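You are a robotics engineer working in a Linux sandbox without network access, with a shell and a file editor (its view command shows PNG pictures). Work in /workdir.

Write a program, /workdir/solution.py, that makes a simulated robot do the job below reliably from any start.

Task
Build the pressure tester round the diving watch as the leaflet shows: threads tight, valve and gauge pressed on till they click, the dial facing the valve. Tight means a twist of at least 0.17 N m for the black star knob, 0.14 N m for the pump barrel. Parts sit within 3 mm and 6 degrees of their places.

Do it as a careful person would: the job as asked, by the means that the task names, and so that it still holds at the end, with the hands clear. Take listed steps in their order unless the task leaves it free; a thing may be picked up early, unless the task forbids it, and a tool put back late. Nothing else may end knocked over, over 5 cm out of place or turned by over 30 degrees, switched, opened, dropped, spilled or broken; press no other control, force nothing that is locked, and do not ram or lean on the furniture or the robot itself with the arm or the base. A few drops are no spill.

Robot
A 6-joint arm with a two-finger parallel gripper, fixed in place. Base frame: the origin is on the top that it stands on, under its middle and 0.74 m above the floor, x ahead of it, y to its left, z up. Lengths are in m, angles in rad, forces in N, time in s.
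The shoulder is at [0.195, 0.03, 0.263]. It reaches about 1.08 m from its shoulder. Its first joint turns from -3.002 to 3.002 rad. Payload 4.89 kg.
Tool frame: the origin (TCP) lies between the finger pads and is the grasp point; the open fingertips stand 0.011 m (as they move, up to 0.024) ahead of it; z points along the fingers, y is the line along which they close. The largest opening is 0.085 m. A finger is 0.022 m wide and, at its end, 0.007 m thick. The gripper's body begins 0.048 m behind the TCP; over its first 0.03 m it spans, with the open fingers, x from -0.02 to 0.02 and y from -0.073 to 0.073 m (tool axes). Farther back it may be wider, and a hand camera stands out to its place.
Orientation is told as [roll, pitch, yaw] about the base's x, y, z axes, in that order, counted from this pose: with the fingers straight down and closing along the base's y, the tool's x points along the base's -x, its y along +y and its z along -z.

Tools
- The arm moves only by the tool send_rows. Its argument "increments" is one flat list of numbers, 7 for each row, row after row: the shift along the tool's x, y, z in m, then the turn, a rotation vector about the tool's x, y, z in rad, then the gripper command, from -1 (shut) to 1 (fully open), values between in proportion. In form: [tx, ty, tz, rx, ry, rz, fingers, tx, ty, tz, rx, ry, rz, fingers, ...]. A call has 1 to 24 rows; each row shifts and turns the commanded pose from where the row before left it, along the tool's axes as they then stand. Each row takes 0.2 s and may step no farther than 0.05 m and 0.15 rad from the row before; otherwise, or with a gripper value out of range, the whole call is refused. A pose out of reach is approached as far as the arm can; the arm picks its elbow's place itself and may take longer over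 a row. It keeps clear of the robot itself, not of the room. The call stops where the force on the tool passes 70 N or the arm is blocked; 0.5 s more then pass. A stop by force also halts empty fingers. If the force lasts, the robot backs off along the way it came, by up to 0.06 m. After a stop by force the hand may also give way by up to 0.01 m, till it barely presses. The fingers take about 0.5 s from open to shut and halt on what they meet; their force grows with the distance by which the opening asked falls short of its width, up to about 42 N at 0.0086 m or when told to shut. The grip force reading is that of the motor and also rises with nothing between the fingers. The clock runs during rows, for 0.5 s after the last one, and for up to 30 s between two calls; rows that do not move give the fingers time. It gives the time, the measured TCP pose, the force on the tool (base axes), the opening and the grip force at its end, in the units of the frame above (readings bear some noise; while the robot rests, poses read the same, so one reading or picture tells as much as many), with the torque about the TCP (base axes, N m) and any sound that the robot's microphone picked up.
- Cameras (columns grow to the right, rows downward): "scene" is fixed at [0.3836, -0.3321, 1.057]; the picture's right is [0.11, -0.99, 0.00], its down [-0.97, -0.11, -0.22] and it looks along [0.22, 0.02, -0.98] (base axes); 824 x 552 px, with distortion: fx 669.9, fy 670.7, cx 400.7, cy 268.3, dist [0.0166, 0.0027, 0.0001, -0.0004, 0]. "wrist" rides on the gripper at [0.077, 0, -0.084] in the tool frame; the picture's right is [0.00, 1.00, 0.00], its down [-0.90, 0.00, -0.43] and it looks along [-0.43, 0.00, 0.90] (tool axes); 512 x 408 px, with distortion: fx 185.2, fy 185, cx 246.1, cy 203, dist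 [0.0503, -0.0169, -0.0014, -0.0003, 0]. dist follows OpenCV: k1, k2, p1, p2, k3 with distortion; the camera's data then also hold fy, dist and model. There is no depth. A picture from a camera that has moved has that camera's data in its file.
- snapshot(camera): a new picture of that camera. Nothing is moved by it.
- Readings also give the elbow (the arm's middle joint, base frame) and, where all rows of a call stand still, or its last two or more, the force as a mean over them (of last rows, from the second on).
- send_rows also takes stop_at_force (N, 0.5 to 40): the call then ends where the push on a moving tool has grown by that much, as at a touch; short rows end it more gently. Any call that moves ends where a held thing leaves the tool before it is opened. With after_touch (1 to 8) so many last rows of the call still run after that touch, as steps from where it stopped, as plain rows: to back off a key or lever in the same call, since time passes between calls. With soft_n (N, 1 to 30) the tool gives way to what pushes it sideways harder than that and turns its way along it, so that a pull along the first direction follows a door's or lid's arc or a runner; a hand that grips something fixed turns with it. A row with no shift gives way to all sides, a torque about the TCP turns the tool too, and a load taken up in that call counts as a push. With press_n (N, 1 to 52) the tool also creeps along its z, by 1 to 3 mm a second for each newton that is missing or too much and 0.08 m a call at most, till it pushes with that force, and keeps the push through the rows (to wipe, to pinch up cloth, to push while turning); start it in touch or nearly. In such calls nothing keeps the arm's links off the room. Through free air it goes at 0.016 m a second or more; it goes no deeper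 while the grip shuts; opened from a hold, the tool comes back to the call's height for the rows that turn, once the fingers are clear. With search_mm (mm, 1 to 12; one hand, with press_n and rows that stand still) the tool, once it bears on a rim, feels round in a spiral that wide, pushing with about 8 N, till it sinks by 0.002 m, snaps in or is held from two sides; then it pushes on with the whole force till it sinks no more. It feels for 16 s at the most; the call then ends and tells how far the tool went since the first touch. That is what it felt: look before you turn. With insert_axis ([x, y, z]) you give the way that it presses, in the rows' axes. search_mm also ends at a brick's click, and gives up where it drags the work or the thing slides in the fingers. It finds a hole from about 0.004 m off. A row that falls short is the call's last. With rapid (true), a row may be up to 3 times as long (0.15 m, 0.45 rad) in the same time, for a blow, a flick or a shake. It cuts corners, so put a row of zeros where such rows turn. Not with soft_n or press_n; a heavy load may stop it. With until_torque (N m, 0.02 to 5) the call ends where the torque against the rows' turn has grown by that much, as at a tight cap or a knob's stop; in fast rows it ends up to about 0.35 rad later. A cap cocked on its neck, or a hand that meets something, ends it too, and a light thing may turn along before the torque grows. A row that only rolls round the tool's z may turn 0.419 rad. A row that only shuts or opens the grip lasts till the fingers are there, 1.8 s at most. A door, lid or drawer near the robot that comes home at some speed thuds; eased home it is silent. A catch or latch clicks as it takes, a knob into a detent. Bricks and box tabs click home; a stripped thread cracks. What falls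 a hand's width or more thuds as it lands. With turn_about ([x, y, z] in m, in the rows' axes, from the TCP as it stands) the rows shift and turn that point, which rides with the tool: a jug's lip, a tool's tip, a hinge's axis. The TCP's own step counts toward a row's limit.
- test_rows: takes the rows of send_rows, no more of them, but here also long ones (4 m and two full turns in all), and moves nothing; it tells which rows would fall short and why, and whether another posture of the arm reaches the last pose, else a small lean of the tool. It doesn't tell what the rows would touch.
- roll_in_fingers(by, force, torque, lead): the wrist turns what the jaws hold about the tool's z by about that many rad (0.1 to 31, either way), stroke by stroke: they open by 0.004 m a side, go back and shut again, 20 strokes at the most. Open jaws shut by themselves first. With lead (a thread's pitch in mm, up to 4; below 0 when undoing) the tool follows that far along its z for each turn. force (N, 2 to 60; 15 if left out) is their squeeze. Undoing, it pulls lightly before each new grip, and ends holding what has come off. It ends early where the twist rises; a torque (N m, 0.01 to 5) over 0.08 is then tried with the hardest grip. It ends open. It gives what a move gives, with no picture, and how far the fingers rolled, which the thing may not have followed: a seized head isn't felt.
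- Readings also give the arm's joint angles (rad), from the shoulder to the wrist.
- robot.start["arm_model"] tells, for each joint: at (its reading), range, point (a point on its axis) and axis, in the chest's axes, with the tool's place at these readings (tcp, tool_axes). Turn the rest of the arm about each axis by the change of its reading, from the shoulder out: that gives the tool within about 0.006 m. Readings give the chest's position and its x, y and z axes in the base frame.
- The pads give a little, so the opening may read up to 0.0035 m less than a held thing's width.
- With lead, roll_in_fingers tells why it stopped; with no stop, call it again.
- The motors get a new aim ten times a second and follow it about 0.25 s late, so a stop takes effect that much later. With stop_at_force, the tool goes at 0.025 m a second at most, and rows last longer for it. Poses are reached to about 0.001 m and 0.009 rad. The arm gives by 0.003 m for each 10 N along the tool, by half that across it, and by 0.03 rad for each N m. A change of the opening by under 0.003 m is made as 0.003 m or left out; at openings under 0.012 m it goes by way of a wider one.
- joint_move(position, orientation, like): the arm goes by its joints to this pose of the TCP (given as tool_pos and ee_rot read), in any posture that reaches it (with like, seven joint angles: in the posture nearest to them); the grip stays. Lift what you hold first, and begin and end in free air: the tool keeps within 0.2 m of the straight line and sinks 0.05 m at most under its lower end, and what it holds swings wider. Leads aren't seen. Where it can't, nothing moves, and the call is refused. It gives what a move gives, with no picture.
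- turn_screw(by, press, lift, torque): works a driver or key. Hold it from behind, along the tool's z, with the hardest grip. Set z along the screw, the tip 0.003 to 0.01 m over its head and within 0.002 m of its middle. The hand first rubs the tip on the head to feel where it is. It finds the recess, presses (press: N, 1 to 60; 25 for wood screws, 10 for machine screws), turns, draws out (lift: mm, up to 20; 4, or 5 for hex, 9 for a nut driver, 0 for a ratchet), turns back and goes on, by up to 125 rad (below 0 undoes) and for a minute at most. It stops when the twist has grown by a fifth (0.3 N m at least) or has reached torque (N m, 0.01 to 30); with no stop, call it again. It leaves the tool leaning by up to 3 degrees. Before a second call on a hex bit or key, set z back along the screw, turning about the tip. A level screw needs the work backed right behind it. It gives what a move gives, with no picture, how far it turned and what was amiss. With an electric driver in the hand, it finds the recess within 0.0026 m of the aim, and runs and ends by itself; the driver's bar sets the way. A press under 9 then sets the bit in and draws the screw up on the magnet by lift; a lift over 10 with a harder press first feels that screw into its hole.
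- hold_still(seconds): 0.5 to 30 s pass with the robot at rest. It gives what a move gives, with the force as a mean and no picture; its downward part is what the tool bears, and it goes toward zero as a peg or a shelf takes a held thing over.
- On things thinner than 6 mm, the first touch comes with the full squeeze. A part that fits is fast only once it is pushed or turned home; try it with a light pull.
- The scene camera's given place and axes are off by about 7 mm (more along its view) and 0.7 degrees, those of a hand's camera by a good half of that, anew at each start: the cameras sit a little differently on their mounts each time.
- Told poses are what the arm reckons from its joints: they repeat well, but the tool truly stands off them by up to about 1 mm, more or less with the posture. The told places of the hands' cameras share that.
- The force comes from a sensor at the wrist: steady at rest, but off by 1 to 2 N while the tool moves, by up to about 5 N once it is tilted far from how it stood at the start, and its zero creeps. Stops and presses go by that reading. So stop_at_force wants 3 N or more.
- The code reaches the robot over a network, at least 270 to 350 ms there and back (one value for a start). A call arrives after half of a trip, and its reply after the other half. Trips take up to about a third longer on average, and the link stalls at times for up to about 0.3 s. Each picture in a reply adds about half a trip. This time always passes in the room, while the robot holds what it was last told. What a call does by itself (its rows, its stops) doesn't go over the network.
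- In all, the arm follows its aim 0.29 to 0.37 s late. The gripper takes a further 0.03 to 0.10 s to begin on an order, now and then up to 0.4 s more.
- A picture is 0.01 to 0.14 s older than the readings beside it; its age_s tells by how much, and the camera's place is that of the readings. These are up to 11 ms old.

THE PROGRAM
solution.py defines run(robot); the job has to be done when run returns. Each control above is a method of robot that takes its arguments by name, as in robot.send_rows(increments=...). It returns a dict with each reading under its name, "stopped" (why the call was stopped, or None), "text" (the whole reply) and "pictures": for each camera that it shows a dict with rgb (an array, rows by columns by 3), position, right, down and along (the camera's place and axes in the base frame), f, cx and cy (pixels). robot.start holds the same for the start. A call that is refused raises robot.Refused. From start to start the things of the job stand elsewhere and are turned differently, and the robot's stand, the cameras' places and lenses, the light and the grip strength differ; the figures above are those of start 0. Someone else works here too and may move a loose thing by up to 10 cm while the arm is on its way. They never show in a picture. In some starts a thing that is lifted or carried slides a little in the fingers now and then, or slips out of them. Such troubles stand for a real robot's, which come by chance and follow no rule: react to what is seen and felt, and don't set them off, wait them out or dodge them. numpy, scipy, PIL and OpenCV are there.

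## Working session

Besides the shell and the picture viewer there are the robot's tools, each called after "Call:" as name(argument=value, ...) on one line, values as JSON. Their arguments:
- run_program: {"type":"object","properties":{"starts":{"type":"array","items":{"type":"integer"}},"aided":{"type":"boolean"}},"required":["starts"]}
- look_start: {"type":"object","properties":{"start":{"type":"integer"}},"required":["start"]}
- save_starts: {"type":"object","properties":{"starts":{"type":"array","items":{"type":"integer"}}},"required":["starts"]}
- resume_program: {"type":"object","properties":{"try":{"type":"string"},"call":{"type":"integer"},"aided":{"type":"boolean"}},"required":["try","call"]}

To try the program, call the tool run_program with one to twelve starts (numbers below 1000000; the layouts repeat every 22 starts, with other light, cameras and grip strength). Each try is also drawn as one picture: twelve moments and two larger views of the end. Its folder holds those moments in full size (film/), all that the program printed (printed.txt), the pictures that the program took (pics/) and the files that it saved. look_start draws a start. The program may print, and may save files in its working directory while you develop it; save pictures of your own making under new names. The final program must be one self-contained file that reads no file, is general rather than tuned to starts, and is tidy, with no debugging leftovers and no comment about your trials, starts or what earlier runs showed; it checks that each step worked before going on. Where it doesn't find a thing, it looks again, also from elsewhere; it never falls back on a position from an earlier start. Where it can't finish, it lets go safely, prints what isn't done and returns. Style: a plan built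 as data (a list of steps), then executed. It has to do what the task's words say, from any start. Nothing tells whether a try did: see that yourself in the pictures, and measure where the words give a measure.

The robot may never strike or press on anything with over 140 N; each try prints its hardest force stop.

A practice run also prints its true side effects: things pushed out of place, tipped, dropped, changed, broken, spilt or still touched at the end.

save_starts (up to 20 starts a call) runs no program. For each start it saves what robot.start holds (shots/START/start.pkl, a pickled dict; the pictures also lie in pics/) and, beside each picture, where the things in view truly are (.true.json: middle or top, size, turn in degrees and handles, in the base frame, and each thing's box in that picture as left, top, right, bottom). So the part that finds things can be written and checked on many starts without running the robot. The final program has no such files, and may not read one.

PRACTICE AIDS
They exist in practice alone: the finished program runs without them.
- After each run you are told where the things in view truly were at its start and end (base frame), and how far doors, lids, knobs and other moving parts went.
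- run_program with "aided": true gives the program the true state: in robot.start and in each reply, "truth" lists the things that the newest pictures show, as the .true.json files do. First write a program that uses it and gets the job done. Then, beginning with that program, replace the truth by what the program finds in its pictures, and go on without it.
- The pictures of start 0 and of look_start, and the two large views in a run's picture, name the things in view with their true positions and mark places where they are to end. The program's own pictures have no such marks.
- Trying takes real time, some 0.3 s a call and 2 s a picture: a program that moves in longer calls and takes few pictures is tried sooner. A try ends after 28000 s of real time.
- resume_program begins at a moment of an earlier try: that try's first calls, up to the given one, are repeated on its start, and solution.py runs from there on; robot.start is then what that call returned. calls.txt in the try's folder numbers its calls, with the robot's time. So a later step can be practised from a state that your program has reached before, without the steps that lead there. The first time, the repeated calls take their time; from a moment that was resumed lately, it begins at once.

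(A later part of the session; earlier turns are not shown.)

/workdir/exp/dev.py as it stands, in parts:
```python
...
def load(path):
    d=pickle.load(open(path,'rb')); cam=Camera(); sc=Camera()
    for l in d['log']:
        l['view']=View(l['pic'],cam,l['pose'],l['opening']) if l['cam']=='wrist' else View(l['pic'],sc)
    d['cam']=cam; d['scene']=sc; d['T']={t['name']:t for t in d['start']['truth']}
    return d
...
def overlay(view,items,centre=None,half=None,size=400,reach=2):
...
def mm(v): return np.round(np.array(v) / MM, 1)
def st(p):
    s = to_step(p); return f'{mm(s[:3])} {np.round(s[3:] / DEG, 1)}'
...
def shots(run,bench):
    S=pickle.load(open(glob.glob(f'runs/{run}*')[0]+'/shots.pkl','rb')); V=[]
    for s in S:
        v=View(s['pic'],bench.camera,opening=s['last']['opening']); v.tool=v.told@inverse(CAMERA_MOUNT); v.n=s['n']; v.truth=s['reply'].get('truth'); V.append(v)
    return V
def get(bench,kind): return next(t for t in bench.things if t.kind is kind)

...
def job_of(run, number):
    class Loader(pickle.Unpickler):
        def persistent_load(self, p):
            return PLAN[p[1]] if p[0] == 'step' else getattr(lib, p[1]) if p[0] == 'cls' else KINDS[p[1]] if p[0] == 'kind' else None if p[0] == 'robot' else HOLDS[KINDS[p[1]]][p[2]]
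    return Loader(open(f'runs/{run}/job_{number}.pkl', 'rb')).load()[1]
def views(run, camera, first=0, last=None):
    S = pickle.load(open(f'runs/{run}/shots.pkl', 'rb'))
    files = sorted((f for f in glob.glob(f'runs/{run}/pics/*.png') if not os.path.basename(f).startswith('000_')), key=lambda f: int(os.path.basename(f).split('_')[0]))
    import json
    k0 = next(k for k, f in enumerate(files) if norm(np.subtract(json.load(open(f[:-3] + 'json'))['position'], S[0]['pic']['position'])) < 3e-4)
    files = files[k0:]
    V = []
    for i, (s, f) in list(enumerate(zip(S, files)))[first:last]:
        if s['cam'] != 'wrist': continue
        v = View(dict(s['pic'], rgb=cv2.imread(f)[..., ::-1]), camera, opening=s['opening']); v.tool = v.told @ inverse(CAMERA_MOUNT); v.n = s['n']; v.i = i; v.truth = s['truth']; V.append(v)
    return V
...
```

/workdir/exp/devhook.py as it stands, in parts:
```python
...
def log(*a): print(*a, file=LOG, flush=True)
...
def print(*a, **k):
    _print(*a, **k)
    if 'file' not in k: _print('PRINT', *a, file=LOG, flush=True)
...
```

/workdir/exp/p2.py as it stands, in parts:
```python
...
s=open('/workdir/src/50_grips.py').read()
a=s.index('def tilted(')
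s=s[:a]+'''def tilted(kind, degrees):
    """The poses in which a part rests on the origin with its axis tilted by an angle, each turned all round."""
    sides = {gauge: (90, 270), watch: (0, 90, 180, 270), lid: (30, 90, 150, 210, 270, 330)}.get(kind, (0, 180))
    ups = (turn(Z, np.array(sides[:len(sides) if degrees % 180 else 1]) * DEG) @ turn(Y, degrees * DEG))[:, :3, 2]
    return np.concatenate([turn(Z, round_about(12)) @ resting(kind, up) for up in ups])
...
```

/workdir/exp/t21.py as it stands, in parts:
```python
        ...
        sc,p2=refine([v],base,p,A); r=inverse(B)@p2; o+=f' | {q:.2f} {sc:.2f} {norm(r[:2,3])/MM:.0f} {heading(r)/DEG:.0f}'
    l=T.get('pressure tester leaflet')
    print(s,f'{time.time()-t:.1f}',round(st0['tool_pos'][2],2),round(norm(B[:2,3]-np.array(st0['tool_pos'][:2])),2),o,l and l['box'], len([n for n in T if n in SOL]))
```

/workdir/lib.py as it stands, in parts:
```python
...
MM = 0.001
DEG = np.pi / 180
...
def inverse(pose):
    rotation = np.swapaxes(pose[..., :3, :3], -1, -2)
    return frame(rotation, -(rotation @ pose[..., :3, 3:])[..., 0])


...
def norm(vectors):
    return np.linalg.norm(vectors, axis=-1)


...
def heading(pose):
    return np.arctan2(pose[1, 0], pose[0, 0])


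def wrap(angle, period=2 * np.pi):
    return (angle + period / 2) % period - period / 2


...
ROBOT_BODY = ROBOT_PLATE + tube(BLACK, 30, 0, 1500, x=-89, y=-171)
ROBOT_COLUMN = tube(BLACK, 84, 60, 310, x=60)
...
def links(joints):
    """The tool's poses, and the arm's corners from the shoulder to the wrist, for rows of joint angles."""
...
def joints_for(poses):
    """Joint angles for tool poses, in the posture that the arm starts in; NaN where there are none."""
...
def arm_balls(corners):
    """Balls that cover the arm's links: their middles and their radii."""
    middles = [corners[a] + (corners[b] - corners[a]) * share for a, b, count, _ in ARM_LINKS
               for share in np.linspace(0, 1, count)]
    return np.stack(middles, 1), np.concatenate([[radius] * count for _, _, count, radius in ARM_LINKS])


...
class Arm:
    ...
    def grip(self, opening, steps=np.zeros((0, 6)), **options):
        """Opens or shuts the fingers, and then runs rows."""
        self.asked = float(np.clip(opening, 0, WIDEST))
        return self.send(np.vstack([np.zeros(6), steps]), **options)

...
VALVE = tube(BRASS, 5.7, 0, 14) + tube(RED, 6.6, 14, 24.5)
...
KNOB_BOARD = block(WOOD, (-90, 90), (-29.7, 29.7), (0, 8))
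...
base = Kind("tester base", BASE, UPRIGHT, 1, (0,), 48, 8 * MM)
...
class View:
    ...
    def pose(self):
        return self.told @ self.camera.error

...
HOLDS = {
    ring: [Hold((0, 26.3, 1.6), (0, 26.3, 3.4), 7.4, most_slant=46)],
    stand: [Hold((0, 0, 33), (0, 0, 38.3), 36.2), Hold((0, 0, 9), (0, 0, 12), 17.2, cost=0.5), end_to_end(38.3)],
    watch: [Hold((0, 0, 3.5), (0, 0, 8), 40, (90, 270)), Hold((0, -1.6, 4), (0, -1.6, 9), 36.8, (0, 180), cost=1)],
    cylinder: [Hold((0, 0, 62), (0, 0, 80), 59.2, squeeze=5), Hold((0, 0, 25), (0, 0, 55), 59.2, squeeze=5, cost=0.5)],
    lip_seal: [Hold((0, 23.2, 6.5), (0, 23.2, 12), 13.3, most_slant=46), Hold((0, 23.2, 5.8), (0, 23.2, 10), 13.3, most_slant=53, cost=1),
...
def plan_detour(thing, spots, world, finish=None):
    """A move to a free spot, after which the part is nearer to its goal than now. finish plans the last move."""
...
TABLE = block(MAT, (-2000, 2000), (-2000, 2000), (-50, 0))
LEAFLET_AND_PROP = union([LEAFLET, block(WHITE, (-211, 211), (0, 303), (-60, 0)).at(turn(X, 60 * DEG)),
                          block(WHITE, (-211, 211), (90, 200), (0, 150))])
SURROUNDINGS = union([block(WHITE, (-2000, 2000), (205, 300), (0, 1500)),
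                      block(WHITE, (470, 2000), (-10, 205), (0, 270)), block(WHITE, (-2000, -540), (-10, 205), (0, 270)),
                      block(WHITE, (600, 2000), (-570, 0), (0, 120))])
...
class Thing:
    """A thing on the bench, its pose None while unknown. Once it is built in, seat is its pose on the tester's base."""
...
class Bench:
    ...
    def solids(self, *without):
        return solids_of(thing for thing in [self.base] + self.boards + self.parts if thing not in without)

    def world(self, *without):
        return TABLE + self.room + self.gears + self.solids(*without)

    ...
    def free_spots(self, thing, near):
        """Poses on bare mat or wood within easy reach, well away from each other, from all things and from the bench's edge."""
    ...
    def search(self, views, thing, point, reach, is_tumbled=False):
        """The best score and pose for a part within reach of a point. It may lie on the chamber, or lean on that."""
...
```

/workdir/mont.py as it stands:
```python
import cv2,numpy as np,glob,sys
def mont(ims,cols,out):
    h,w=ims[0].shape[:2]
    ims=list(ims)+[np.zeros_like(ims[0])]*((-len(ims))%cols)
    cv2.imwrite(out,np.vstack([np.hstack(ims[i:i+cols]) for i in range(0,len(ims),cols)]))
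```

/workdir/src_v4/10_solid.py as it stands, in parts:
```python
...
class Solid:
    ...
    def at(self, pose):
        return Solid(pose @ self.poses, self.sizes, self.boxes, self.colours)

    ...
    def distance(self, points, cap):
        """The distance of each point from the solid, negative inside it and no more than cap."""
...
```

```bash
cd /workdir; grep -n "70\b.*N\|passed\|force" runs/023_start57/log.txt | grep -v stop_at_force | head; ./lq 023_start57 170 | sed -n '/===== 21/,/===== 22/p'
```

```text
1096:788 send 6 {'press_n': 40} t1552 [ 213.1 -548.7  172.3] F [ 0.4 -0.4  1.8] T [0.06, 0.02, 0.0] o 0.0 34.1 stopped in row 4: the force on the tool passe {'heard': 'snap', 'stops so far': '1, the hardest at 70 N'}
1097:789 send 3  t1553 [ 213.2 -547.9  206.9] F [0.7 0.3 1.6] T [-0.07, 0.09, -0.01] o 0.0 34.3  {'stops so far': '1, the hardest at 70 N'}
1100:790 send 1  t1554 [ 213.2 -547.9  206.7] F [0.8 0.  1.5] T [-0.01, 0.09, -0.01] o 0.0 34.5  {'stops so far': '1, the hardest at 70 N'}
1101:791 send 1  t1556 [ 213.2 -547.9  206.7] F [0.9 0.1 1.6] T [-0.03, 0.11, -0.01] o 85.3 0.0  {'stops so far': '1, the hardest at 70 N'}
1102:792 send 3  t1558 [ 222.5 -548.9  217.1] F [0.1 0.4 0.9] T [-0.07, 0.0, 0.0] o 85.3 0.1  {'stops so far': '1, the hardest at 70 N'}
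1104:794 send 18  t1562 [ 222.6 -531.9  214.9] F [ 0.7 -0.1  1. ] T [0.05, 0.04, -0.01] o 85.3 0.0  {'stops so far': '1, the hardest at 70 N'}
1106:796 send 14  t1567 [ 229.3 -558.2  215. ] F [-0.3  0.3  1. ] T [-0.1, -0.07, 0.0] o 85.3 0.0  {'stops so far': '1, the hardest at 70 N'}
1112:798 send 9  t1570 [  68.1 -742.6   80.3] F [0.4 0.2 1.8] T [-0.04, 0.04, -0.02] o 85.3 0.1  {'stops so far': '1, the hardest at 70 N'}
1114:800 send 18  t1576 [  80.9 -739.8   79.2] F [ 0.5 -0.4  0.6] T [0.08, 0.01, 0.0] o 85.3 0.2  {'stops so far': '1, the hardest at 70 N'}
1116:802 send 14  t1580 [  60.7 -745.2   79.5] F [ 0.8 -0.5  0.7] T [0.1, 0.12, 0.02] o 85.3 0.1  {'stops so far': '1, the hardest at 70 N'}
===== 21 press the valve on call 700 t 1389.4
located valve 0.75 [ 297.8 -801.6   14.3] err [ 0.8  0.4 -0.7] tilt 87.6 true 87
TAKE lean 45 hold 0 at [19.9  0.  30.6] cost 1.34 open 29.6 29.6 tilts [43, 45] to [ 383.7 -387.2    0. ] tilt 0
reached 0.45 [ 0.2 -0.1 -0.1] [-0.5 -0.2 -0. ]
in hand [-0. -0. -0.] [0. 0. 0.] [0.38 0.38] err [ 0.5  0.2 -1. ] tilt 87.7 true 87
PRINT press the valve on: the part slipped out of the fingers
looked round valve 0.77 err [ 0.5  0.  -0.3] tilt 0.8 true 0 [(array([ 385., -388.,   13.]), 0)]
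located valve 0.76 [ 385.6 -388.    12.5] err [ 0.6  0.  -0.5] tilt 0.6 true 0
TAKE lean 0 hold 0 at [ 0.   0.  36.8] cost 0.00 open 29.6 29.6 tilts [1, 0] to [ 214.7 -548.   131.7] tilt 0
reached 0.58 [-0.7  0.2  0.2] [-0.1  0.5 -0.3]
in hand [-0.3  0.   0. ] [ 0.1 -0.7 -0. ] [0.49 0.55] err [0. 0. 0.] tilt 0.6 true 0
in hand [-0.2  0.   0. ] [ 0.1 -0.7  0. ] [0.63 0.64] err [ 1.9  0.3 -0.1] tilt 0.2 true 1
in hand [-0.2  0.   0. ] [ 0.1 -0.7 -0. ] [0.49 0.5 ] err [ 1.4 -0.1  0.3] tilt 0.5 true 0
inserted 6.1 [-0.4  0.9  2. ]
pushed 12 [ 214.9 -549.1  167.3] [-0.5  2.7  8.5] 0
pushed 20 [ 214.8 -549.5  166.7] [-0.5  4.2 14.2] 0
pushed 28 [ 214.9 -549.3  164.6] [ 0.1  3.4 20.2] 0
in hand [-0.3  0.  -0. ] [ 0.1 -0.7 -0. ] [0.57 0.58] err [ 1.4 -0.2 -0.2] tilt 0.5 true 2
on nipple 3.0
inspected 0.72 [0.2 3.6] 0.6 err [ 0.1  0.8 -0.4] tilt 0.5 true 0 yaw 159 z 0.141
pressed 40 1
inspected 0.69 [ 0.4 -1. ] 1.1 err [ 0.3  0.8 -0. ] tilt 1.1 true 0 yaw 160 z 0.136
===== 22 press the gauge on, its dial facing the valve call 797 t 1566.6
```

```bash
cd /workdir && ./lq 023_start55 170 | sed -n '/===== 23/,/===== 24/p' | grep -v "^in hand\|^reached" | head -80; ./lq 023_start51 170 | sed -n '/===== 21/,$p' | head -8
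```

```text
===== 23 screw the pump barrel onto its stud call 1196 t 2583.4
located barrel 0.79 [  86.4 -650.4   17.3] err [-0.6 -1.4  0.3] tilt 95.8 true 96
TAKE lean -60 hold 1 at [-22.1   0.   51.9] cost 2.58 open 37.8 37.8 tilts [56, 60] to [ 393.1 -480.9    8. ] tilt 0
  SHIFTED pump barrel 27 tilt 10 -> 9 z 0.055
  SHIFTED knob board 10 tilt 0 -> 0 z 0.004
  SHIFTED pump barrel 60 tilt 9 -> 90 z 0.012
located barrel 0.57 [ 424.5 -476.3   12.4] err [-14.5  -4.3   0.4] tilt 89.8 true 90
TAKE lean 105 hold 1 at [17.   0.  41.4] cost 1.04 open 37.8 37.8 tilts [15, 15] to [ 393.1 -526.9   20.7] tilt 90
  SHIFTED pump barrel 9 tilt 89 -> 90 z 0.012
located barrel 0.83 [ 401.  -496.6   12.7] err [-0.  -1.6  0.7] tilt 89.8 true 90
TAKE lean -60 hold 1 at [-21.5   0.   61.9] cost 1.92 open 28.8 37.8 tilts [33, 60] to [ 393.1 -480.9    8. ] tilt 0
  SHIFTED pump barrel 9 tilt 2 -> 10 z 0.052
  SHIFTED pump barrel 57 tilt 10 -> 90 z 0.012
located barrel 0.54 [ 425.7 -477.2   12.9] err [-16.3  -0.2   0.9] tilt 88.5 true 90
TAKE lean -60 hold 1 at [-20.4   0.   50.9] cost 2.36 open 37.8 37.8 tilts [32, 60] to [ 393.1 -480.9    8. ] tilt 0
  SHIFTED pump barrel 72 tilt 172 -> 90 z 0.013
looked round barrel 0.8 err [-0.1 -1.1  0.6] tilt 90.0 true 90 [(array([ 446., -441.,   12.]), 90)]
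located barrel 0.8 [ 446.2 -442.2   12.7] err [ 0.2 -1.2  0.7] tilt 89.8 true 90
TAKE lean -60 hold 1 at [-21.5   0.   61.9] cost 1.49 open 37.8 37.8 tilts [33, 60] to [ 393.1 -480.9    8. ] tilt 0
  SHIFTED pump barrel 6 tilt 1 -> 7 z 0.053
  SHIFTED pump barrel 65 tilt 7 -> 90 z 0.012
looked round barrel 0.82 err [-0.6 -1.3  0.2] tilt 89.7 true 90 [(array([ 449., -474.,   12.]), 90)]
located barrel 0.83 [ 448.6 -475.6   12.6] err [-0.4 -1.6  0.6] tilt 89.6 true 90
PRINT screw the pump barrel onto its stud: the pump barrel does not come to lie as it should
located barrel 0.81 [ 448.8 -475.6   12.6] err [-0.2 -1.6  0.6] tilt 89.8 true 90
TAKE lean -75 hold 1 at [-17.    0.   50.6] cost 0.94 open 37.8 37.8 tilts [15, 15] to [ 353.3 -457.9   20.7] tilt 90
located barrel 0.82 [ 394.8 -480.    17.7] err [-0.2 -1.  -0.3] tilt 96.3 true 96
TAKE lean -60 hold 1 at [-20.1   0.   57.6] cost 1.73 open 37.8 37.8 tilts [36, 60] to [ 393.1 -480.9    8. ] tilt 0
  SHIFTED pump barrel 7 tilt 1 -> 8 z 0.052
  SHIFTED pump barrel 58 tilt 8 -> 90 z 0.013
located barrel 0.51 [ 424.5 -489.8   13. ] err [-16.5   3.2   1. ] tilt 88.5 true 90
TAKE lean 105 hold 1 at [17.   0.  41.4] cost 1.00 open 37.8 37.8 tilts [17, 15] to [ 393.1 -526.9   20.7] tilt 90
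  SHIFTED pump barrel 9 tilt 88 -> 90 z 0.013
located barrel 0.83 [ 401.1 -494.7   12.8] err [ 0.1 -1.7 -0.2] tilt 90.0 true 90
TAKE lean -60 hold 1 at [-21.5   0.   61.9] cost 1.89 open 37.8 37.8 tilts [33, 60] to [ 393.1 -480.9    8. ] tilt 0
  SHIFTED pump barrel 8 tilt 2 -> 10 z 0.052
  SHIFTED pump barrel 57 tilt 10 -> 90 z 0.012
located barrel 0.54 [ 426.5 -480.3   12.5] err [-15.5   0.7   0.5] tilt 89.1 true 90
TAKE lean -60 hold 1 at [-22.1   0.   51.9] cost 2.24 open 37.8 37.8 tilts [32, 60] to [ 393.1 -480.9    8. ] tilt 0
  SHIFTED pump barrel 7 tilt 177 -> 172 z 0.052
  SHIFTED pump barrel 63 tilt 172 -> 90 z 0.012
looked round barrel 0.81 err [-0.1 -0.7  0.4] tilt 89.9 true 90 [(array([ 449., -472.,   12.]), 90)]
located barrel 0.82 [ 449.1 -473.    12.6] err [ 0.1 -1.   0.6] tilt 89.7 true 90
PRINT screw the pump barrel onto its stud: the pump barrel does not come to lie as it should
located barrel 0.79 [ 449.2 -472.8   12.6] err [ 0.2 -0.8  0.6] tilt 89.6 true 90
TAKE lean 105 hold 1 at [17.   0.  41.4] cost 1.00 open 37.8 37.8 tilts [15, 15] to [ 393.1 -526.9   20.7] tilt 90
  SHIFTED pump barrel 9 tilt 90 -> 90 z 0.012
located barrel 0.82 [ 399.8 -479.7   12.6] err [-0.2 -1.7  0.6] tilt 89.8 true 90
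TAKE lean 60 hold 0 at [21.6  0.  93.9] cost 1.80 open 41.4 41.4 tilts [33, 60] to [ 393.1 -480.9    8. ] tilt 0
  SHIFTED pump barrel 69 tilt 0 -> 90 z 0.013
  SHIFTED pump barrel 6 tilt 90 -> 90 z 0.013
looked round barrel 0.82 err [-0.2 -1.   0.5] tilt 89.9 true 90 [(array([ 444., -451.,   12.]), 90)]
located barrel 0.81 [ 444.4 -452.2   12.8] err [ 0.4 -1.2  0.8] tilt 90.2 true 90
TAKE lean -75 hold 1 at [-17.    0.   50.6] cost 0.94 open 37.8 37.8 tilts [15, 15] to [ 353.3 -457.9   20.7] tilt 90
located barrel 0.81 [ 394.2 -480.8   17.6] err [ 0.2 -1.8 -0.4] tilt 96.1 true 96
TAKE lean -60 hold 1 at [-20.1   0.   57.6] cost 1.76 open 37.8 37.8 tilts [36, 60] to [ 393.1 -480.9    8. ] tilt 0
  SHIFTED pump barrel 7 tilt 1 -> 6 z 0.053
  SHIFTED pump barrel 6 tilt 6 -> 3 z 0.047
located barrel 0.73 [ 394.8 -477.6   46.2] err [-0.2 -1.6  0.2] tilt 0.2 true 0
TAKE lean 0 hold 0 at [ 0.   0.  95.4] cost 0.00 open 41.4 41.4 tilts [0, 0] to [ 247.2 -545.1   29.6] tilt 0
inserted 5.2 [ 0.3 -0.2 -0.7]
TURNS  [3.4] 5 [5.8] -0 [3.4] 3 err [-0.2 -0.5 -0.4] tilt 0.0 true 0
===== 24 tighten the pump barrel call 1756 t 3931.3
===== 21 press the valve on call 720 t 1495.0
located valve 0.67 [ 634.1 -200.4    7. ] err [ 0.1 -1.4 -0. ] tilt 83.5 true 87
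PRINT press the valve on: no grip on the red bleed valve was found
looked round valve 0.68 err [ 0.1 -1.8  0.1] tilt 85.3 true 87 [(array([ 634., -199.,    7.]), 87)]
located valve 0.71 [ 634.1 -200.5    6.9] err [ 0.1 -1.5 -0.1] tilt 83.8 true 87
PRINT press the valve on: no grip on the red bleed valve was found
looked round valve 0.63 err [ 0.2 -2.  -0.1] tilt 87.9 true 87 [(array([ 634., -199.,    7.]), 87)]
located valve 0.72 [ 634.3 -200.4    6.7] err [ 0.3 -1.4 -0.3] tilt 84.4 true 87
```

```bash
cd /workdir && cat > exp/t72.py <<'EOF'
from dev import *
job=job_of('023_start51',21); b=job.bench
L=open('runs/023_start51/log.txt').read().split('===== 21 ')[1].split('located')[0]
idx=[int(l.split()[2]) for l in L.splitlines() if ' snap ' in l]
V=views('023_start51',b.camera,idx[0],idx[-1]+1)
job=job_of('023_start51',99); b=job.bench
th=next(t for t in b.parts if t.kind is valve)
q,th.pose=b.search(V,th,np.array([0.634,-0.199,0.007]),0.03)
print(q,st(inverse(b.base.pose)@th.pose), (inverse(b.base.pose)@th.pose)[:3,2])
kb=b.boards[2]; print('kb',st(inverse(b.base.pose)@kb.pose))
ims=[overlay(v,[(VALVE,th.pose),(KNOB_BOARD,kb.pose)],th.centre,0.07,400) for v in V]
cv2.imwrite('v/a.png',np.hstack(ims))
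pickle.dump(th.pose,open('/tmp/v51.pkl','wb'))
for n in (1,21):
    j=job_of('023_start51',n); w=j.bench.world(next(t for t in j.bench.parts if t.kind is valve))
    t=time.time(); m=plan_detour(Thing(valve,th.pose),j.bench.free_spots(th,th.centre),w); print(n,m and (m.cost,m.grip.lean/DEG,HOLDS[valve].index(m.grip.hold),m.opening),time.time()-t)
EOF
rm -f v/a.png; python3 exp/t72.py; sed -n '1085,1097p' runs/023_start57/log.txt | cut -c1-220; tail -8 runs/023_start53/log.txt | cut -c1-220
```

```text
0.6736885719049331 [51.8 74.6  5.7] [ 16.7 -81.8  19.5] [-0.91  -0.395  0.123]
kb [ 23.7 120.2   0.3] [-0.1  0.1 -1.9]
1 None 19.767269372940063
21 None 31.923271656036377
inspected 0.72 [0.2 3.6] 0.6 err [ 0.1  0.8 -0.4] tilt 0.5 true 0 yaw 159 z 0.141
> press_from_above
779 send 1  t1532 [ 224.  -565.   214.5] F [0.5 0.1 0.8] T [-0.06, 0.07, 0.02] o 0.0 34.2  
780 send 24  t1538 [ 215.8 -555.   207. ] F [0.1 0.2 1.5] T [-0.06, 0.01, 0.02] o 0.0 33.9  
781 send 10  t1541 [ 214.  -548.7  208.1] F [ 0.5 -0.4  0.7] T [0.05, 0.05, 0.01] o 0.0 33.9  
782 send 2  t1542 [ 212.9 -548.   196.1] F [ 0.1 -0.5  1.6] T [0.06, 0.02, 0.02] o 0.0 34.2  
783 send 2  t1544 [ 212.8 -548.   197.4] F [0.6 0.1 1.2] T [-0.03, 0.06, 0.01] o 0.0 34.0  
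784 send 2  t1545 [ 213.8 -548.   197.4] F [ 0.4 -0.1  0.7] T [-0.02, 0.04, 0.02] o 0.0 34.1  
785 send 2  t1546 [ 213.9 -548.9  197.5] F [0.3 0.1 0.6] T [-0.04, 0.03, 0.02] o 0.0 34.1  
786 send 3 {'stop_at_force': 5} t1548 [ 213.  -547.9  181.1] F [0.2 0.  1. ] T [-0.02, 0.04, 0.02] o 0.0 34.0  
787 send 16 {'stop_at_force': 5} t1550 [ 213.1 -548.6  177.4] F [0.1 0.2 1.4] T [-0.04, 0.01, 0.02] o 0.0 34.3 stopped in row 8: the force on the tool chang 
788 send 6 {'press_n': 40} t1552 [ 213.1 -548.7  172.3] F [ 0.4 -0.4  1.8] T [0.06, 0.02, 0.0] o 0.0 34.1 stopped in row 4: the force on the tool passe {'heard': 'snap', 'stops so far': '1, the hardest at 70 N'}
789 send 3  t1553 [ 213.2 -547.9  206.9] F [0.7 0.3 1.6] T [-0.07, 0.09, -0.01] o 0.0 34.3  {'stops so far': '1, the hardest at 70 N'}
1020 send 24  t2211 [858.5 247.1 182.6] F [ 0.4  2.1 -0.2] T [-0.32, 0.06, 0.08] o 85.1 0.1  
1021 send 11  t2214 [865.  234.1 169.6] F [ 0.6  2.1 -0.8] T [-0.31, 0.13, 0.1] o 85.1 0.0  
1022 snap 200
inspected 0.86 [0.7 0.8] 0.8 err [-0.3  0.1  0.3] tilt 0.7 true 0 yaw 127 z 0.092
===== END 2214.5
1023 send 2  t2217 [864.6 233.9 189. ] F [ 0.7  2.5 -1.5] T [-0.31, 0.17, 0.1] o 85.1 0.2  
1024 send 2  t2218 [864.  233.9 218.8] F [ 0.5  2.3 -1.1] T [-0.3, 0.11, 0.08] o 85.1 0.0  {'out of reach, approached as far as the arm can': 'row 1 (row 1: joint 3 at its end (1 is at the shoulder); short by 0.01 m and 
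cpu 125.83124178
```

View /workdir/v/a.png

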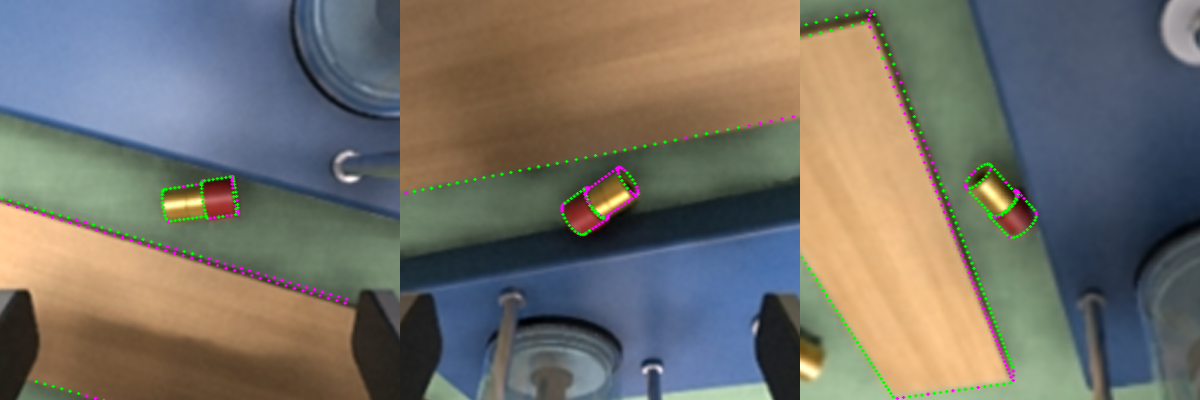

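```bash
cd /workdir && grep -h "^SURVEY" runs/023_*/log.txt | cut -c1-75; cat > exp/t73.py <<'EOF'
from dev import *
for run in sorted(os.path.basename(r) for r in glob.glob('runs/023*')):
    S=pickle.load(open(f'runs/{run}/shots.pkl','rb'))
    job=job_of(run,1); b=job.bench; out=run
    for board in b.boards[:3]:
        T=[(s['n'],t) for s in S for t in s['truth'] or [] if t['name']==board.kind.name]
        first,last=T[0][1],T[-1][1]
        out+=f"  {board.kind.name[:4]} err {mm(board.pose[:2,3]-first['centre'][:2])} {wrap(heading(board.pose)/DEG-first['yaw'],90):.0f} moved {norm(np.subtract(first['centre'],last['centre']))/MM:.0f}"
    print(out)
EOF
python3 exp/t73.py; grep -n "SHIFTED knob board\|=====" runs/023_start55/log.txt | cut -c1-100 | head -14
```

```text
SURVEY leaflet 0.59 boards [0.73, 0.68, 0.82, 0.65] mount [-0.2 -2.6  5. ] 
SURVEY leaflet 0.67 boards [0.79, 0.72, 0.67, 0.73] mount [-1.9  1.9 -1.8] 
SURVEY leaflet 0.59 boards [0.65, 0.73, 0.71, 0.68] mount [ 0.1 -2.3 -0.6] 
SURVEY leaflet 0.56 boards [0.73, 0.75, 0.79, 0.77] mount [-0.4 -1.3 -0.4] 
SURVEY leaflet 0.57 boards [0.76, 0.83, 0.73, 0.7] mount [ 0.6 -3.  -0.1] [
SURVEY leaflet 0.64 boards [0.74, 0.7, 0.82, 0.65] mount [4.6 0.7 0.3] [-0.
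SURVEY leaflet 0.56 boards [0.65, 0.7, 0.72, 0.56] mount [0.2 2.8 1. ] [-0.
SURVEY leaflet 0.64 boards [0.71, 0.74, 0.79, 0.74] mount [2.8 0.9 1.2] [-0
SURVEY leaflet 0.59 boards [0.69, 0.74, 0.75, 0.7] mount [ 0.6 -0.7  0.3] [
SURVEY leaflet 0.48 boards [0.68, 0.75, 0.72, 0.71] mount [ 0.5 -0.7  0.4] 
SURVEY leaflet 0.54 boards [0.78, 0.68, 0.77, 0.65] mount [-0.2 -2.1  2.7] 
SURVEY leaflet 0.64 boards [0.74, 0.79, 0.82, 0.68] mount [ 2.8 -0.9  1.2] 
SURVEY leaflet 0.6 boards [0.79, 0.73, 0.81, 0.73] mount [ 3.1 -0.9  1.7] [
SURVEY leaflet 0.59 boards [0.77, 0.77, 0.74, 0.69] mount [-0.8  2.8  1.3] 
023_start44  seal err [1.  0.5] 1 moved 0  pump err [0.5 0.4] -0 moved 0  knob err [ 0.3 -0.2] 0 moved 0
023_start45  seal err [0.1 0.9] -0 moved 0  pump err [-0.1  0.4] 0 moved 0  knob err [-0.2  0.5] -0 moved 0
023_start48  seal err [ 0.7 -1.1] -1 moved 0  pump err [ 0.9 -0.2] -0 moved 0  knob err [ 0.5 -1.1] -0 moved 1
023_start49  seal err [-0.4  0.4] -0 moved 0  pump err [-0.2  0.1] -0 moved 0  knob err [-0.1  0.4] 0 moved 0
023_start50  seal err [0. 1.] -0 moved 0  pump err [0.5 0.3] 0 moved 0  knob err [0.2 1.2] -0 moved 0
023_start51  seal err [-0.5 -1.3] -0 moved 0  pump err [ 0.3 -1.8] -0 moved 0  knob err [-1.  -1.7] -0 moved 0
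023_start52  seal err [0.1 0.7] 0 moved 0  pump err [ 0.3 -0.3] 0 moved 0  knob err [0.3 0.4] 0 moved 1
023_start53  seal err [-1.   0.1] 0 moved 0  pump err [-0.7  0.5] 0 moved 0  knob err [-0.5  0. ] -0 moved 0
023_start55  seal err [ 0.1 -1. ] 0 moved 0  pump err [-0.3 -2.1] 0 moved 0  knob err [-0.1 -1.4] 0 moved 12
023_start57  seal err [0.3 0.4] 0 moved 0  pump err [1.3 0.4] 0 moved 0  knob err [1.2 1. ] -0 moved 0
1:===== 0 find the tester and its parts call 0 t 0.0
46:===== 1 lay the black ring round the boss call 42 t 74.8
180:===== 2 set the stand into the boss call 145 t 328.2
245:===== 3 lay the watch on the stand call 187 t 413.0
322:===== 4 set the cylinder on the black ring call 240 t 556.0
448:===== 5 check that the watch still lies on the stand call 328 t 745.8
457:===== 6 set the lip seal into the cylinder call 334 t 759.0
519:===== 7 lower the lid over the rods call 375 t 839.4
643:===== 8 run knob 1 down its rod call 463 t 1055.6
726:===== 9 run knob 2 down its rod call 524 t 1190.3
895:===== 10 run knob 3 down its rod call 660 t 1482.4
973:===== 11 turn knob 3 till it bears call 716 t 1616.9
1011:===== 12 turn knob 2 till it bears call 747 t 1685.2
1056:===== 13 tighten knob 1 call 785 t 1753.3
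```

```bash
cd /workdir && cat > exp/t74.py <<'EOF'
from dev import *
run='023_start55'
S=pickle.load(open(f'runs/{run}/shots.pkl','rb'))
last=None
for s in S:
    for t in s['truth'] or []:
        if t['name']=='knob board' and (last is None or norm(np.subtract(t['centre'],last))>0.0015): print(s['n'],t['centre'],t['yaw'],t.get('size')); last=t['centre']
job=job_of(run,23); b=job.bench
print([st(x.pose) for x in b.boards])
th=next(t for t in b.parts if t.kind is barrel)
print([mm(s[:3,3]) for s in b.free_spots(th,th.centre)])
print(st(b.frame), st(b.base.pose))
EOF
python3 exp/t74.py; awk '/===== 23 /{f=1} f' runs/023_start55/log.txt | grep -v "^> " | sed -n '14,48p' | cut -c1-190
```

```text
3 [0.365, -0.442, 0.004] -86.0 [0.18, 0.06, 0.008]
1234 [0.355, -0.443, 0.004] -90.0 [0.18, 0.06, 0.008]
1715 [0.353, -0.443, 0.004] -91.0 [0.18, 0.06, 0.008]
['[ 322.9 -221.1   -0.6] [ -0.   -0.1 -94.1]', '[ 255.7 -716.9    0.2] [ -0.   -0.  -87.6]', '[ 364.7 -443.1    0. ] [ -0.1   0.  -85.9]', '[ 305.4 -945.     1.5] [ -0.1  -0.1 -90. ]']
[array([ 393.1, -480.9,    8. ]), array([  73.1, -560.9,    0. ]), array([  63.1, -480.9,    0. ]), array([ 393.1, -280.9,    8. ])]
[ 483.1 -480.9    2.3] [ -0.   0. -90.] [ 242.  -447.1    0. ] [  0.   0. -87.]
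1208 send 2  t2610 [  54.8 -660.5   43.8] F [ 1.4 -0.9  0.5] T [0.11, 0.16, 0.16] o 37.5 0.0  
1209 send 2  t2611 [  53.5 -660.2   42.9] F [ 1.5 -1.   0. ] T [0.13, 0.1, 0.16] o 37.5 0.1  
1210 send 2  t2612 [  54.5 -659.7   43. ] F [ 1.6 -1.   0.2] T [0.13, 0.14, 0.16] o 37.5 0.1  
1211 send 3 {'stop_at_force': 5} t2614 [  68.6 -658.6   35.3] F [-0.5 -1.   2.8] T [0.11, 0.1, 0.14] o 37.2 0.0  
1212 send 8 {'stop_at_force': 3} t2616 [  69.6 -658.9   34.4] F [ 2.1 -0.7  1.4] T [0.18, 0.07, 0.2] o 37.2 0.2 stopped in row 5: the force on the tool chang 
1213 send 1  t2617 [  67.5 -658.8   35.2] F [ 2.1 -0.8  1.4] T [0.15, 0.11, 0.2] o 37.2 0.0  
reached 0.76 [ 0.8 -0.1 -4.7] [0.  0.3 0.3]
1214 send 1  t2618 [  67.4 -658.8   35.2] F [ 1.2 -1.1  0. ] T [0.13, 0.08, 0.18] o 21.5 37.0  
1215 send 3 {'stop_at_force': 8} t2620 [  68.  -658.5   46.9] F [ 1.5 -1.2 -1.7] T [0.15, 0.14, 0.17] o 21.5 37.2  
1216 send 4  t2622 [  67.1 -658.9   85.4] F [ 1.5 -1.3 -1.9] T [0.15, 0.11, 0.18] o 21.5 36.8  
1217 snap 260
in hand [-3.  -0.2  0.2] [-0.1  9.4  0.2] [0.59 0.65] err [-3.7 -3.   3.3] tilt 102.1 true 96
1219 send 24  t2628 [ 193.2 -699.3  251.8] F [ 0.2  0.  -0.9] T [0.0, 0.01, -0.02] o 21.5 37.1  
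1220 send 24  t2634 [ 394.2 -458.2  224.6] F [ 0.7 -1.   0.2] T [0.34, 0.04, -0.09] o 21.5 36.3  
1221 send 10  t2637 [ 392.8 -456.9   86.9] F [ 0.8 -0.8 -0.2] T [0.28, 0.04, -0.1] o 21.5 36.8  
1222 snap 261
in hand [-3.  -0.7  0.3] [ 0.3  9.9 -0.2] [0.48 0.57] err [-0.8  3.3  0.5] tilt 1.0 true 9
1223 send 4  t2640 [ 391.9 -456.6   95. ] F [ 0.8 -1.  -0.5] T [0.24, 0.05, -0.13] o 21.5 36.8 stopped in row 3: the arm was blocked (forear {'the forearm leant on something, up to 66 N': ''
1224 send 6  t2642 [ 392.4 -456.3   84. ] F [ 0.6 -1.1  0.2] T [0.35, 0.04, -0.09] o 21.5 36.9 stopped in row 4: the arm was blocked (forear {'the forearm leant on something, up to 67 N': ''
1225 send 4  t2643 [ 392.4 -456.3   83.9] F [ 0.4 -0.9  0. ] T [0.3, 0.03, -0.06] o 21.5 36.9 stopped in row 3: the arm was blocked (forear {'the forearm leant on something, up to 72 N': '',
1226 send 4  t2644 [ 392.4 -456.3   83.9] F [ 0.6 -1.3  0.1] T [0.34, 0.04, -0.09] o 21.5 36.9 stopped in row 3: the arm was blocked (forear {'the forearm leant on something, up to 71 N': ''
1227 send 24 {'stop_at_force': 3} t2646 [ 392.4 -456.3   83.9] F [ 0.3 -1.3  0. ] T [0.33, 0.03, -0.06] o 21.5 36.7 stopped in row 5: the arm was blocked (forear {'the forearm leant on somet
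  SHIFTED pump barrel 27 tilt 10 -> 9 z 0.055
1228 send 3  t2648 [ 392.6 -448.9   85.9] F [ 0.9 -1.3  1.3] T [0.23, 0.05, -0.14] o 37.5 0.2  {'the forearm leant on something, up to 16 N': '', 'hardest press of base, trunk or arm so far'
  SHIFTED knob board 10 tilt 0 -> 0 z 0.004
  SHIFTED pump barrel 60 tilt 9 -> 90 z 0.012
1229 send 2  t2649 [ 392.  -421.1   96.8] F [ 0.7 -1.4  1.8] T [0.3, 0.04, -0.11] o 37.5 0.0  {'hardest press of base, trunk or arm so far': '79 N', 'stops so far': 5}
1230 send 1  t2651 [ 392.1 -421.2   96.8] F [ 1.1 -1.5  1.6] T [0.27, 0.06, -0.17] o 37.5 0.0  {'hardest press of base, trunk or arm so far': '79 N', 'stops so far': 5}
1231 send 1  t2652 [ 392.1 -421.2   96.7] F [ 0.7 -1.6  1.6] T [0.27, 0.04, -0.11] o 85.3 0.1  {'hardest press of base, trunk or arm so far': '79 N', 'stops so far': 5}
1233 send 17  t2657 [ 391.4 -489.1  155.6] F [ 0.  -0.5  0.3] T [0.06, 0.0, 0.0] o 85.3 0.1  {'hardest press of base, trunk or arm so far': '79 N', 'stops so far': 5}
1234 snap 262
1235 send 18  t2662 [ 378.2 -487.7  154.3] F [ 0.7 -0.6  0.2] T [0.09, 0.09, 0.04] o 85.3 0.1  {'hardest press of base, trunk or arm so far': '79 N', 'stops so far': 5}
1236 snap 263
1237 send 24  t2668 [ 396.4 -485.9  147.6] F [-0.8 -0.4 -0.1] T [0.04, -0.1, -0.02] o 85.3 0.1  {'hardest press of base, trunk or arm so far': '79 N', 'stops so far': 5}
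1238 send 10  t2672 [ 406.  -487.5  154.8] F [-1.  -0.4 -0.1] T [0.04, -0.1, -0.04] o 85.3 0.1  {'hardest press of base, trunk or arm so far': '79 N', 'stops so far': 5}
```

```bash
cd /workdir && grep -l "leant\|hardest press" runs/*/log.txt; grep -c "leant" runs/023_start55/log.txt; grep "leant" runs/023_start55/log.txt | cut -d' ' -f1 | tr '\n' ' '; grep "^1223 " runs/023_start55/log.txt | cut -c100-; cat > exp/t75.py <<'EOF'
from dev import *
run='023_start55'
job=job_of(run,23); b=job.bench
V=views(run,b.camera,261,262); v=V[0]
J=joints_for(v.tool); print(J, st(v.tool))
poses,c=links(J); print([mm(x[0]) for x in c])
balls,r=arm_balls(c)
for name,w in (('table',TABLE),('leaflet',LEAFLET_AND_PROP.at(b.frame)),('sur',SURROUNDINGS.at(b.frame)),('things',b.solids()),('gears',b.gears),('body',ROBOT_BODY),('col',ROBOT_COLUMN)):
    d=w.distance(balls[0],0.3)-r; print(name,mm(d.min()),d.argmin(),mm(balls[0][d.argmin()]))
S=pickle.load(open(f'runs/{run}/shots.pkl','rb'))
last=None
for s in S:
    for t in s['truth'] or []:
        if t['name']=='pressure tester leaflet' and (last is None or norm(np.subtract(t['centre'],last))>0.0015): print(s['n'],t['centre'],t['yaw'],t.get('size')); last=t['centre']
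print(V[0].truth and [t['name'] for t in V[0].truth])
EOF
python3 exp/t75.py; ls runs/023_start55/film; sed -n 1,75p src/10_solid.py
```

```text
runs/021_start39/log.txt
runs/023_start55/log.txt
6
1223 1224 1225 1226 1227 1228 ped in row 3: the arm was blocked (forear {'the forearm leant on something, up to 66 N': '', 'hardest press of base, trunk or arm so far': '63 N', 'stops so far': 1}
[[-0.943  1.052  2.164  4.345  2.152  0.249]] [ 393.  -457.3   87. ] [ 84.3  84.6 -58.3]
[array([169.3,  79.2, 263. ]), array([ 385.9, -219.5,  473.8]), array([ 292. , -287.6,  473.8]), array([ 275. , -264.1,   82.9]), array([ 259.6, -275.3,   82.9]), array([ 368.1, -196.6,   82.9]), array([ 393.1, -231.2,  173.3])]
table 12.9 19 [ 275.  -264.1   82.9]
leaflet 91.9 23 [ 368.1 -196.6   82.9]
sur 170.4 3 [262.1 -48.8 353.4]
things -0.8 21 [ 295.8 -249.1   82.9]
gears 220.0 0 [169.3  79.2 263. ]
body 61.6 20 [ 259.6 -275.3   82.9]
col -29.0 0 [169.3  79.2 263. ]
1 [0.581, -0.48, 0.133] -90.0 [0.42, 0.193, 0.265]
1234 [0.586, -0.479, 0.133] -90.0 [0.42, 0.193, 0.265]
1298 [0.589, -0.48, 0.133] -90.0 [0.42, 0.193, 0.265]
1328 [0.593, -0.48, 0.133] -90.0 [0.42, 0.193, 0.265]
1371 [0.596, -0.48, 0.133] -90.0 [0.42, 0.193, 0.265]
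['tester base', 'black seal ring', 'watch stand', 'diving watch', 'clear cylinder', 'orange lip seal', 'chamber lid', 'pump plunger', 'black star knob', 'black star knob', 'black star knob', 'pressure gauge', 'red bleed valve', 'pump barrel', 'knob board', 'pressure tester leaflet']
00_0s.png
01_69s.png
02_198s.png
03_387s.png
04_759s.png
05_1043s.png
06_1431s.png
07_1957s.png
08_2702s.png
09_3155s.png
10_3694s.png
11_4139s.png
# ---------------------------------------------------------------- solids

NOTHING = -1
MAT, WOOD, BLUE, BLACK, METAL, BRASS, RED, ORANGE, GLASS, RIM, DIAL, STEEL, WHITE = COLOURS = range(13)


class Solid:
    """A union of boxes (half sizes) and tubes (outer radius, inner radius, half height)."""

    def __init__(self, poses=np.zeros((0, 4, 4)), sizes=np.zeros((0, 3)), boxes=(), colours=()):
        self.poses, self.sizes = np.asarray(poses, float), np.asarray(sizes, float)
        self.boxes, self.colours = np.asarray(boxes, bool), np.asarray(colours, int)
        self.cache = {}

    def __len__(self):
        return len(self.boxes)

    def __add__(self, other):
        return union([self, other])

    def __getitem__(self, which):
        return Solid(self.poses[which], self.sizes[which], self.boxes[which], self.colours[which])

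    def at(self, pose):
        return Solid(pose @ self.poses, self.sizes, self.boxes, self.colours)

    def bounds(self):
        """The lower and upper corners of an upright box round each piece."""
        axes = np.abs(self.poses[:, :3, :3])
        of_box = (axes @ self.sizes[..., None])[..., 0]
        of_tube = axes[..., 2] * self.sizes[:, 2:] + np.sqrt(np.abs(1 - axes[..., 2] ** 2)) * self.sizes[:, :1]
        half = np.where(self.boxes[:, None], of_box, of_tube)
        return self.poses[:, :3, 3] - half, self.poses[:, :3, 3] + half

    def within(self, low, high):
        lows, highs = self.bounds()
        return self[np.all((lows < high) & (highs > low), 1)]

    def between(self, start, end, radius):
        """The pieces that may come within a radius of the line from start to end."""
        middles, line = self.poses[:, :3, 3] - start, end - start
        off = norm(middles - np.clip(middles @ line / (line @ line), 0, 1)[:, None] * line)
        return self[off < radius + norm(self.sizes)]

    def distance(self, points, cap):
        """The distance of each point from the solid, negative inside it and no more than cap."""
        flat = points.reshape(-1, 3)
        result = np.full(len(flat), float(cap))
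        if not len(flat):
            return result.reshape(points.shape[:-1])
        x, y, z = np.ascontiguousarray(flat.T)
        near = self.within(np.array([x.min(), y.min(), z.min()]) - cap, np.array([x.max(), y.max(), z.max()]) + cap)
        lows, highs = near.bounds()
        for pose, size, is_box, low, high in zip(near.poses, near.sizes, near.boxes, lows - cap, highs + cap):
            index = np.flatnonzero((z < high[2]) & (x > low[0]) & (x < high[0]) & (y > low[1]) & (y < high[1]))
            local = np.abs(pose[:3, :3].T @ (flat[index] - pose[:3, 3]).T)
            if is_box:
                beyond = local - size[:, None]
            else:
                radius = np.hypot(local[0], local[1])
                across = np.maximum(radius - size[0], size[1] - radius) if size[1] else radius - size[0]
                beyond = np.stack([across, local[2] - size[2]])
            gap = np.sqrt((np.maximum(beyond, 0) ** 2).sum(0)) + np.minimum(beyond.max(0), 0)
            result[index] = np.minimum(result[index], gap)
        return result.reshape(points.shape[:-1])

    def cast(self, origin, rays):
        """For rays from an origin: how far each goes till it meets a piece, and which piece that is."""
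        origin = np.broadcast_to(origin, rays.shape).reshape(-1, 3).T.astype(np.float32)
        flat = rays.reshape(-1, 3).T.astype(np.float32)
        depth, piece = np.full(flat.shape[1], np.inf, np.float32), np.full(flat.shape[1], NOTHING)
        back = inverse(self.poses).astype(np.float32)
        with np.errstate(all="ignore"):
            for number, (pose, size, is_box) in enumerate(zip(back, self.sizes.astype(np.float32), self.boxes)):
                start, way = pose[:3, :3] @ origin + pose[:3, 3:], pose[:3, :3] @ flat + np.float32(2e-6)
```

```bash
cd /workdir && grep -n -m3 "leant\|hardest press" runs/021_start39/log.txt | cut -c1-330; n=$(grep -n -m1 "leant\|hardest press" runs/021_start39/log.txt | cut -d: -f1); sed -n "$((n-14)),$((n-1))p" runs/021_start39/log.txt | cut -c1-170; grep -h "on nipple" -A1 runs/023_*/log.txt | grep -v "^--\|^> \|^[0-9]" | tr '\n' ' '; for r in runs/023_*; do ./lq $(basename $r) 130 | sed -n '/===== 21/,/===== 23/p' | grep "on nipple\|inspected\|pressed" | awk '{ if ($1=="on") printf "N%s ", $3; else if ($1=="pressed") printf "P%s/%s ", $2,$3; else printf "z%s ", $NF}'; echo; done
```

```text
1779:1305 send 12  t2771 [507.9 170.4 116.4] F [-0.1  0.   0.1] T [0.03, 0.0, -0.03] o 37.7 0.0 stopped in row 12: the arm was blocked (hand  {'the wrist leant on something, up to 89 N': '', 'hardest press of base, trunk or arm so far': '82 N', 'stops so far': '2, the hardest at 70 N'}
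1781:1306 send 3  t2772 [507.6 170.2 186.6] F [-0.4 -0.4  0.5] T [0.09, -0.03, 0.01] o 37.7 0.0  {'hardest press of base, trunk or arm so far': '82 N', 'stops so far': '2, the hardest at 70 N'}
1782:1307 send 1  t2774 [507.7 170.1 186.3] F [-0.5 -0.6  0.3] T [0.09, -0.02, 0.0] o 85.3 0.0  {'hardest press of base, trunk or arm so far': '82 N', 'stops so far': '2, the hardest at 70 N'}
> look
1294 snap 255
in hand [-1.1  0.1 -0.5] [-0.   0.7  0.1] [0.59 0.72] err [ 0.4 -0.   0.7] tilt 76.8 true 76
1296 send 24  t2752 [588.8 -25.4 233.3] F [-0.2  0.1 -1.2] T [0.04, -0.04, 0.0] o 22.0 38.8  {'stops so far': '1, the hardest at 70 N'}
1297 send 16  t2756 [519.5  53.   73.2] F [-0.4 -0.7 -0.9] T [0.18, -0.04, 0.01] o 22.0 38.2  {'stops so far': '1, the hardest at 70 N'}
> look
1298 snap 256
in hand [-1.1  0.1 -0.5] [-0.   0.7  0.1] [0.68 0.7 ] err [-0.2  1.3  1.2] tilt 0.2 true 1
1299 send 4  t2758 [519.9  52.4  46.1] F [-0.7 -0.5 -1. ] T [0.16, -0.04, 0.04] o 22.0 38.3  {'stops so far': '1, the hardest at 70 N'}
1300 send 2  t2760 [520.2  52.3  46.9] F [-0.5 -0.5 -1.3] T [0.12, -0.05, 0.01] o 22.0 39.2  {'stops so far': '1, the hardest at 70 N'}
1301 send 2  t2761 [519.   52.5  46.2] F [-0.2 -0.9 -1.3] T [0.16, -0.01, -0.02] o 22.0 38.7  {'stops so far': '1, the hardest at 70 N'}
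1302 send 2  t2763 [520.2  53.2  47.1] F [-0.6 -0.6 -1.4] T [0.1, -0.05, 0.02] o 22.0 38.5  {'stops so far': '1, the hardest at 70 N'}
1303 send 10 {'stop_at_force': 3} t2765 [520.   53.   43.8] F [-0.2 -0.6  0.7] T [0.12, -0.02, -0.01] o 22.0 38.8 stopped in row 5: the force on the tool chang {'stops so
1304 send 4  t2767 [520.   59.4  48. ] F [-0.6 -0.9  0.3] T [0.1, -0.05, 0.01] o 37.7 0.1  {'stops so far': '1, the hardest at 70 N'}
on nipple 3.0 on nipple 0.3 on nipple 2.6 on nipple -0.2 on nipple 3.5 on nipple -0.5 on nipple 0.2 on nipple 0.2 on nipple 3.4 on nipple 0.3 on nipple 2.8 on nipple -0.7 on nipple -0.8 on nipple -0.7 on nipple 1.9 on nipple -0.5 on nipple 3.0 on nipple -0.4 N3.0 z0.141 P40/1 z0.136 N0.3 z0.171 
N2.6 z0.141 P40/1 z0.136 N-0.2 z0.171 
N3.5 z0.141 P40/1 z0.136 N-0.5 z0.171 
N0.2 z0.136 N0.2 z0.171 
N3.4 z0.141 P40/1 z0.136 N0.3 z0.171 P40/2 z0.171 

N2.8 z0.141 P40/1 z0.136 N-0.7 z0.173 P40/2 z0.171 
N-0.8 z0.136 N-0.7 z0.171 
N1.9 z0.138 P40/1 z0.136 N-0.5 z0.171 
N3.0 z0.141 P40/1 z0.136 N-0.4 z0.171 
```

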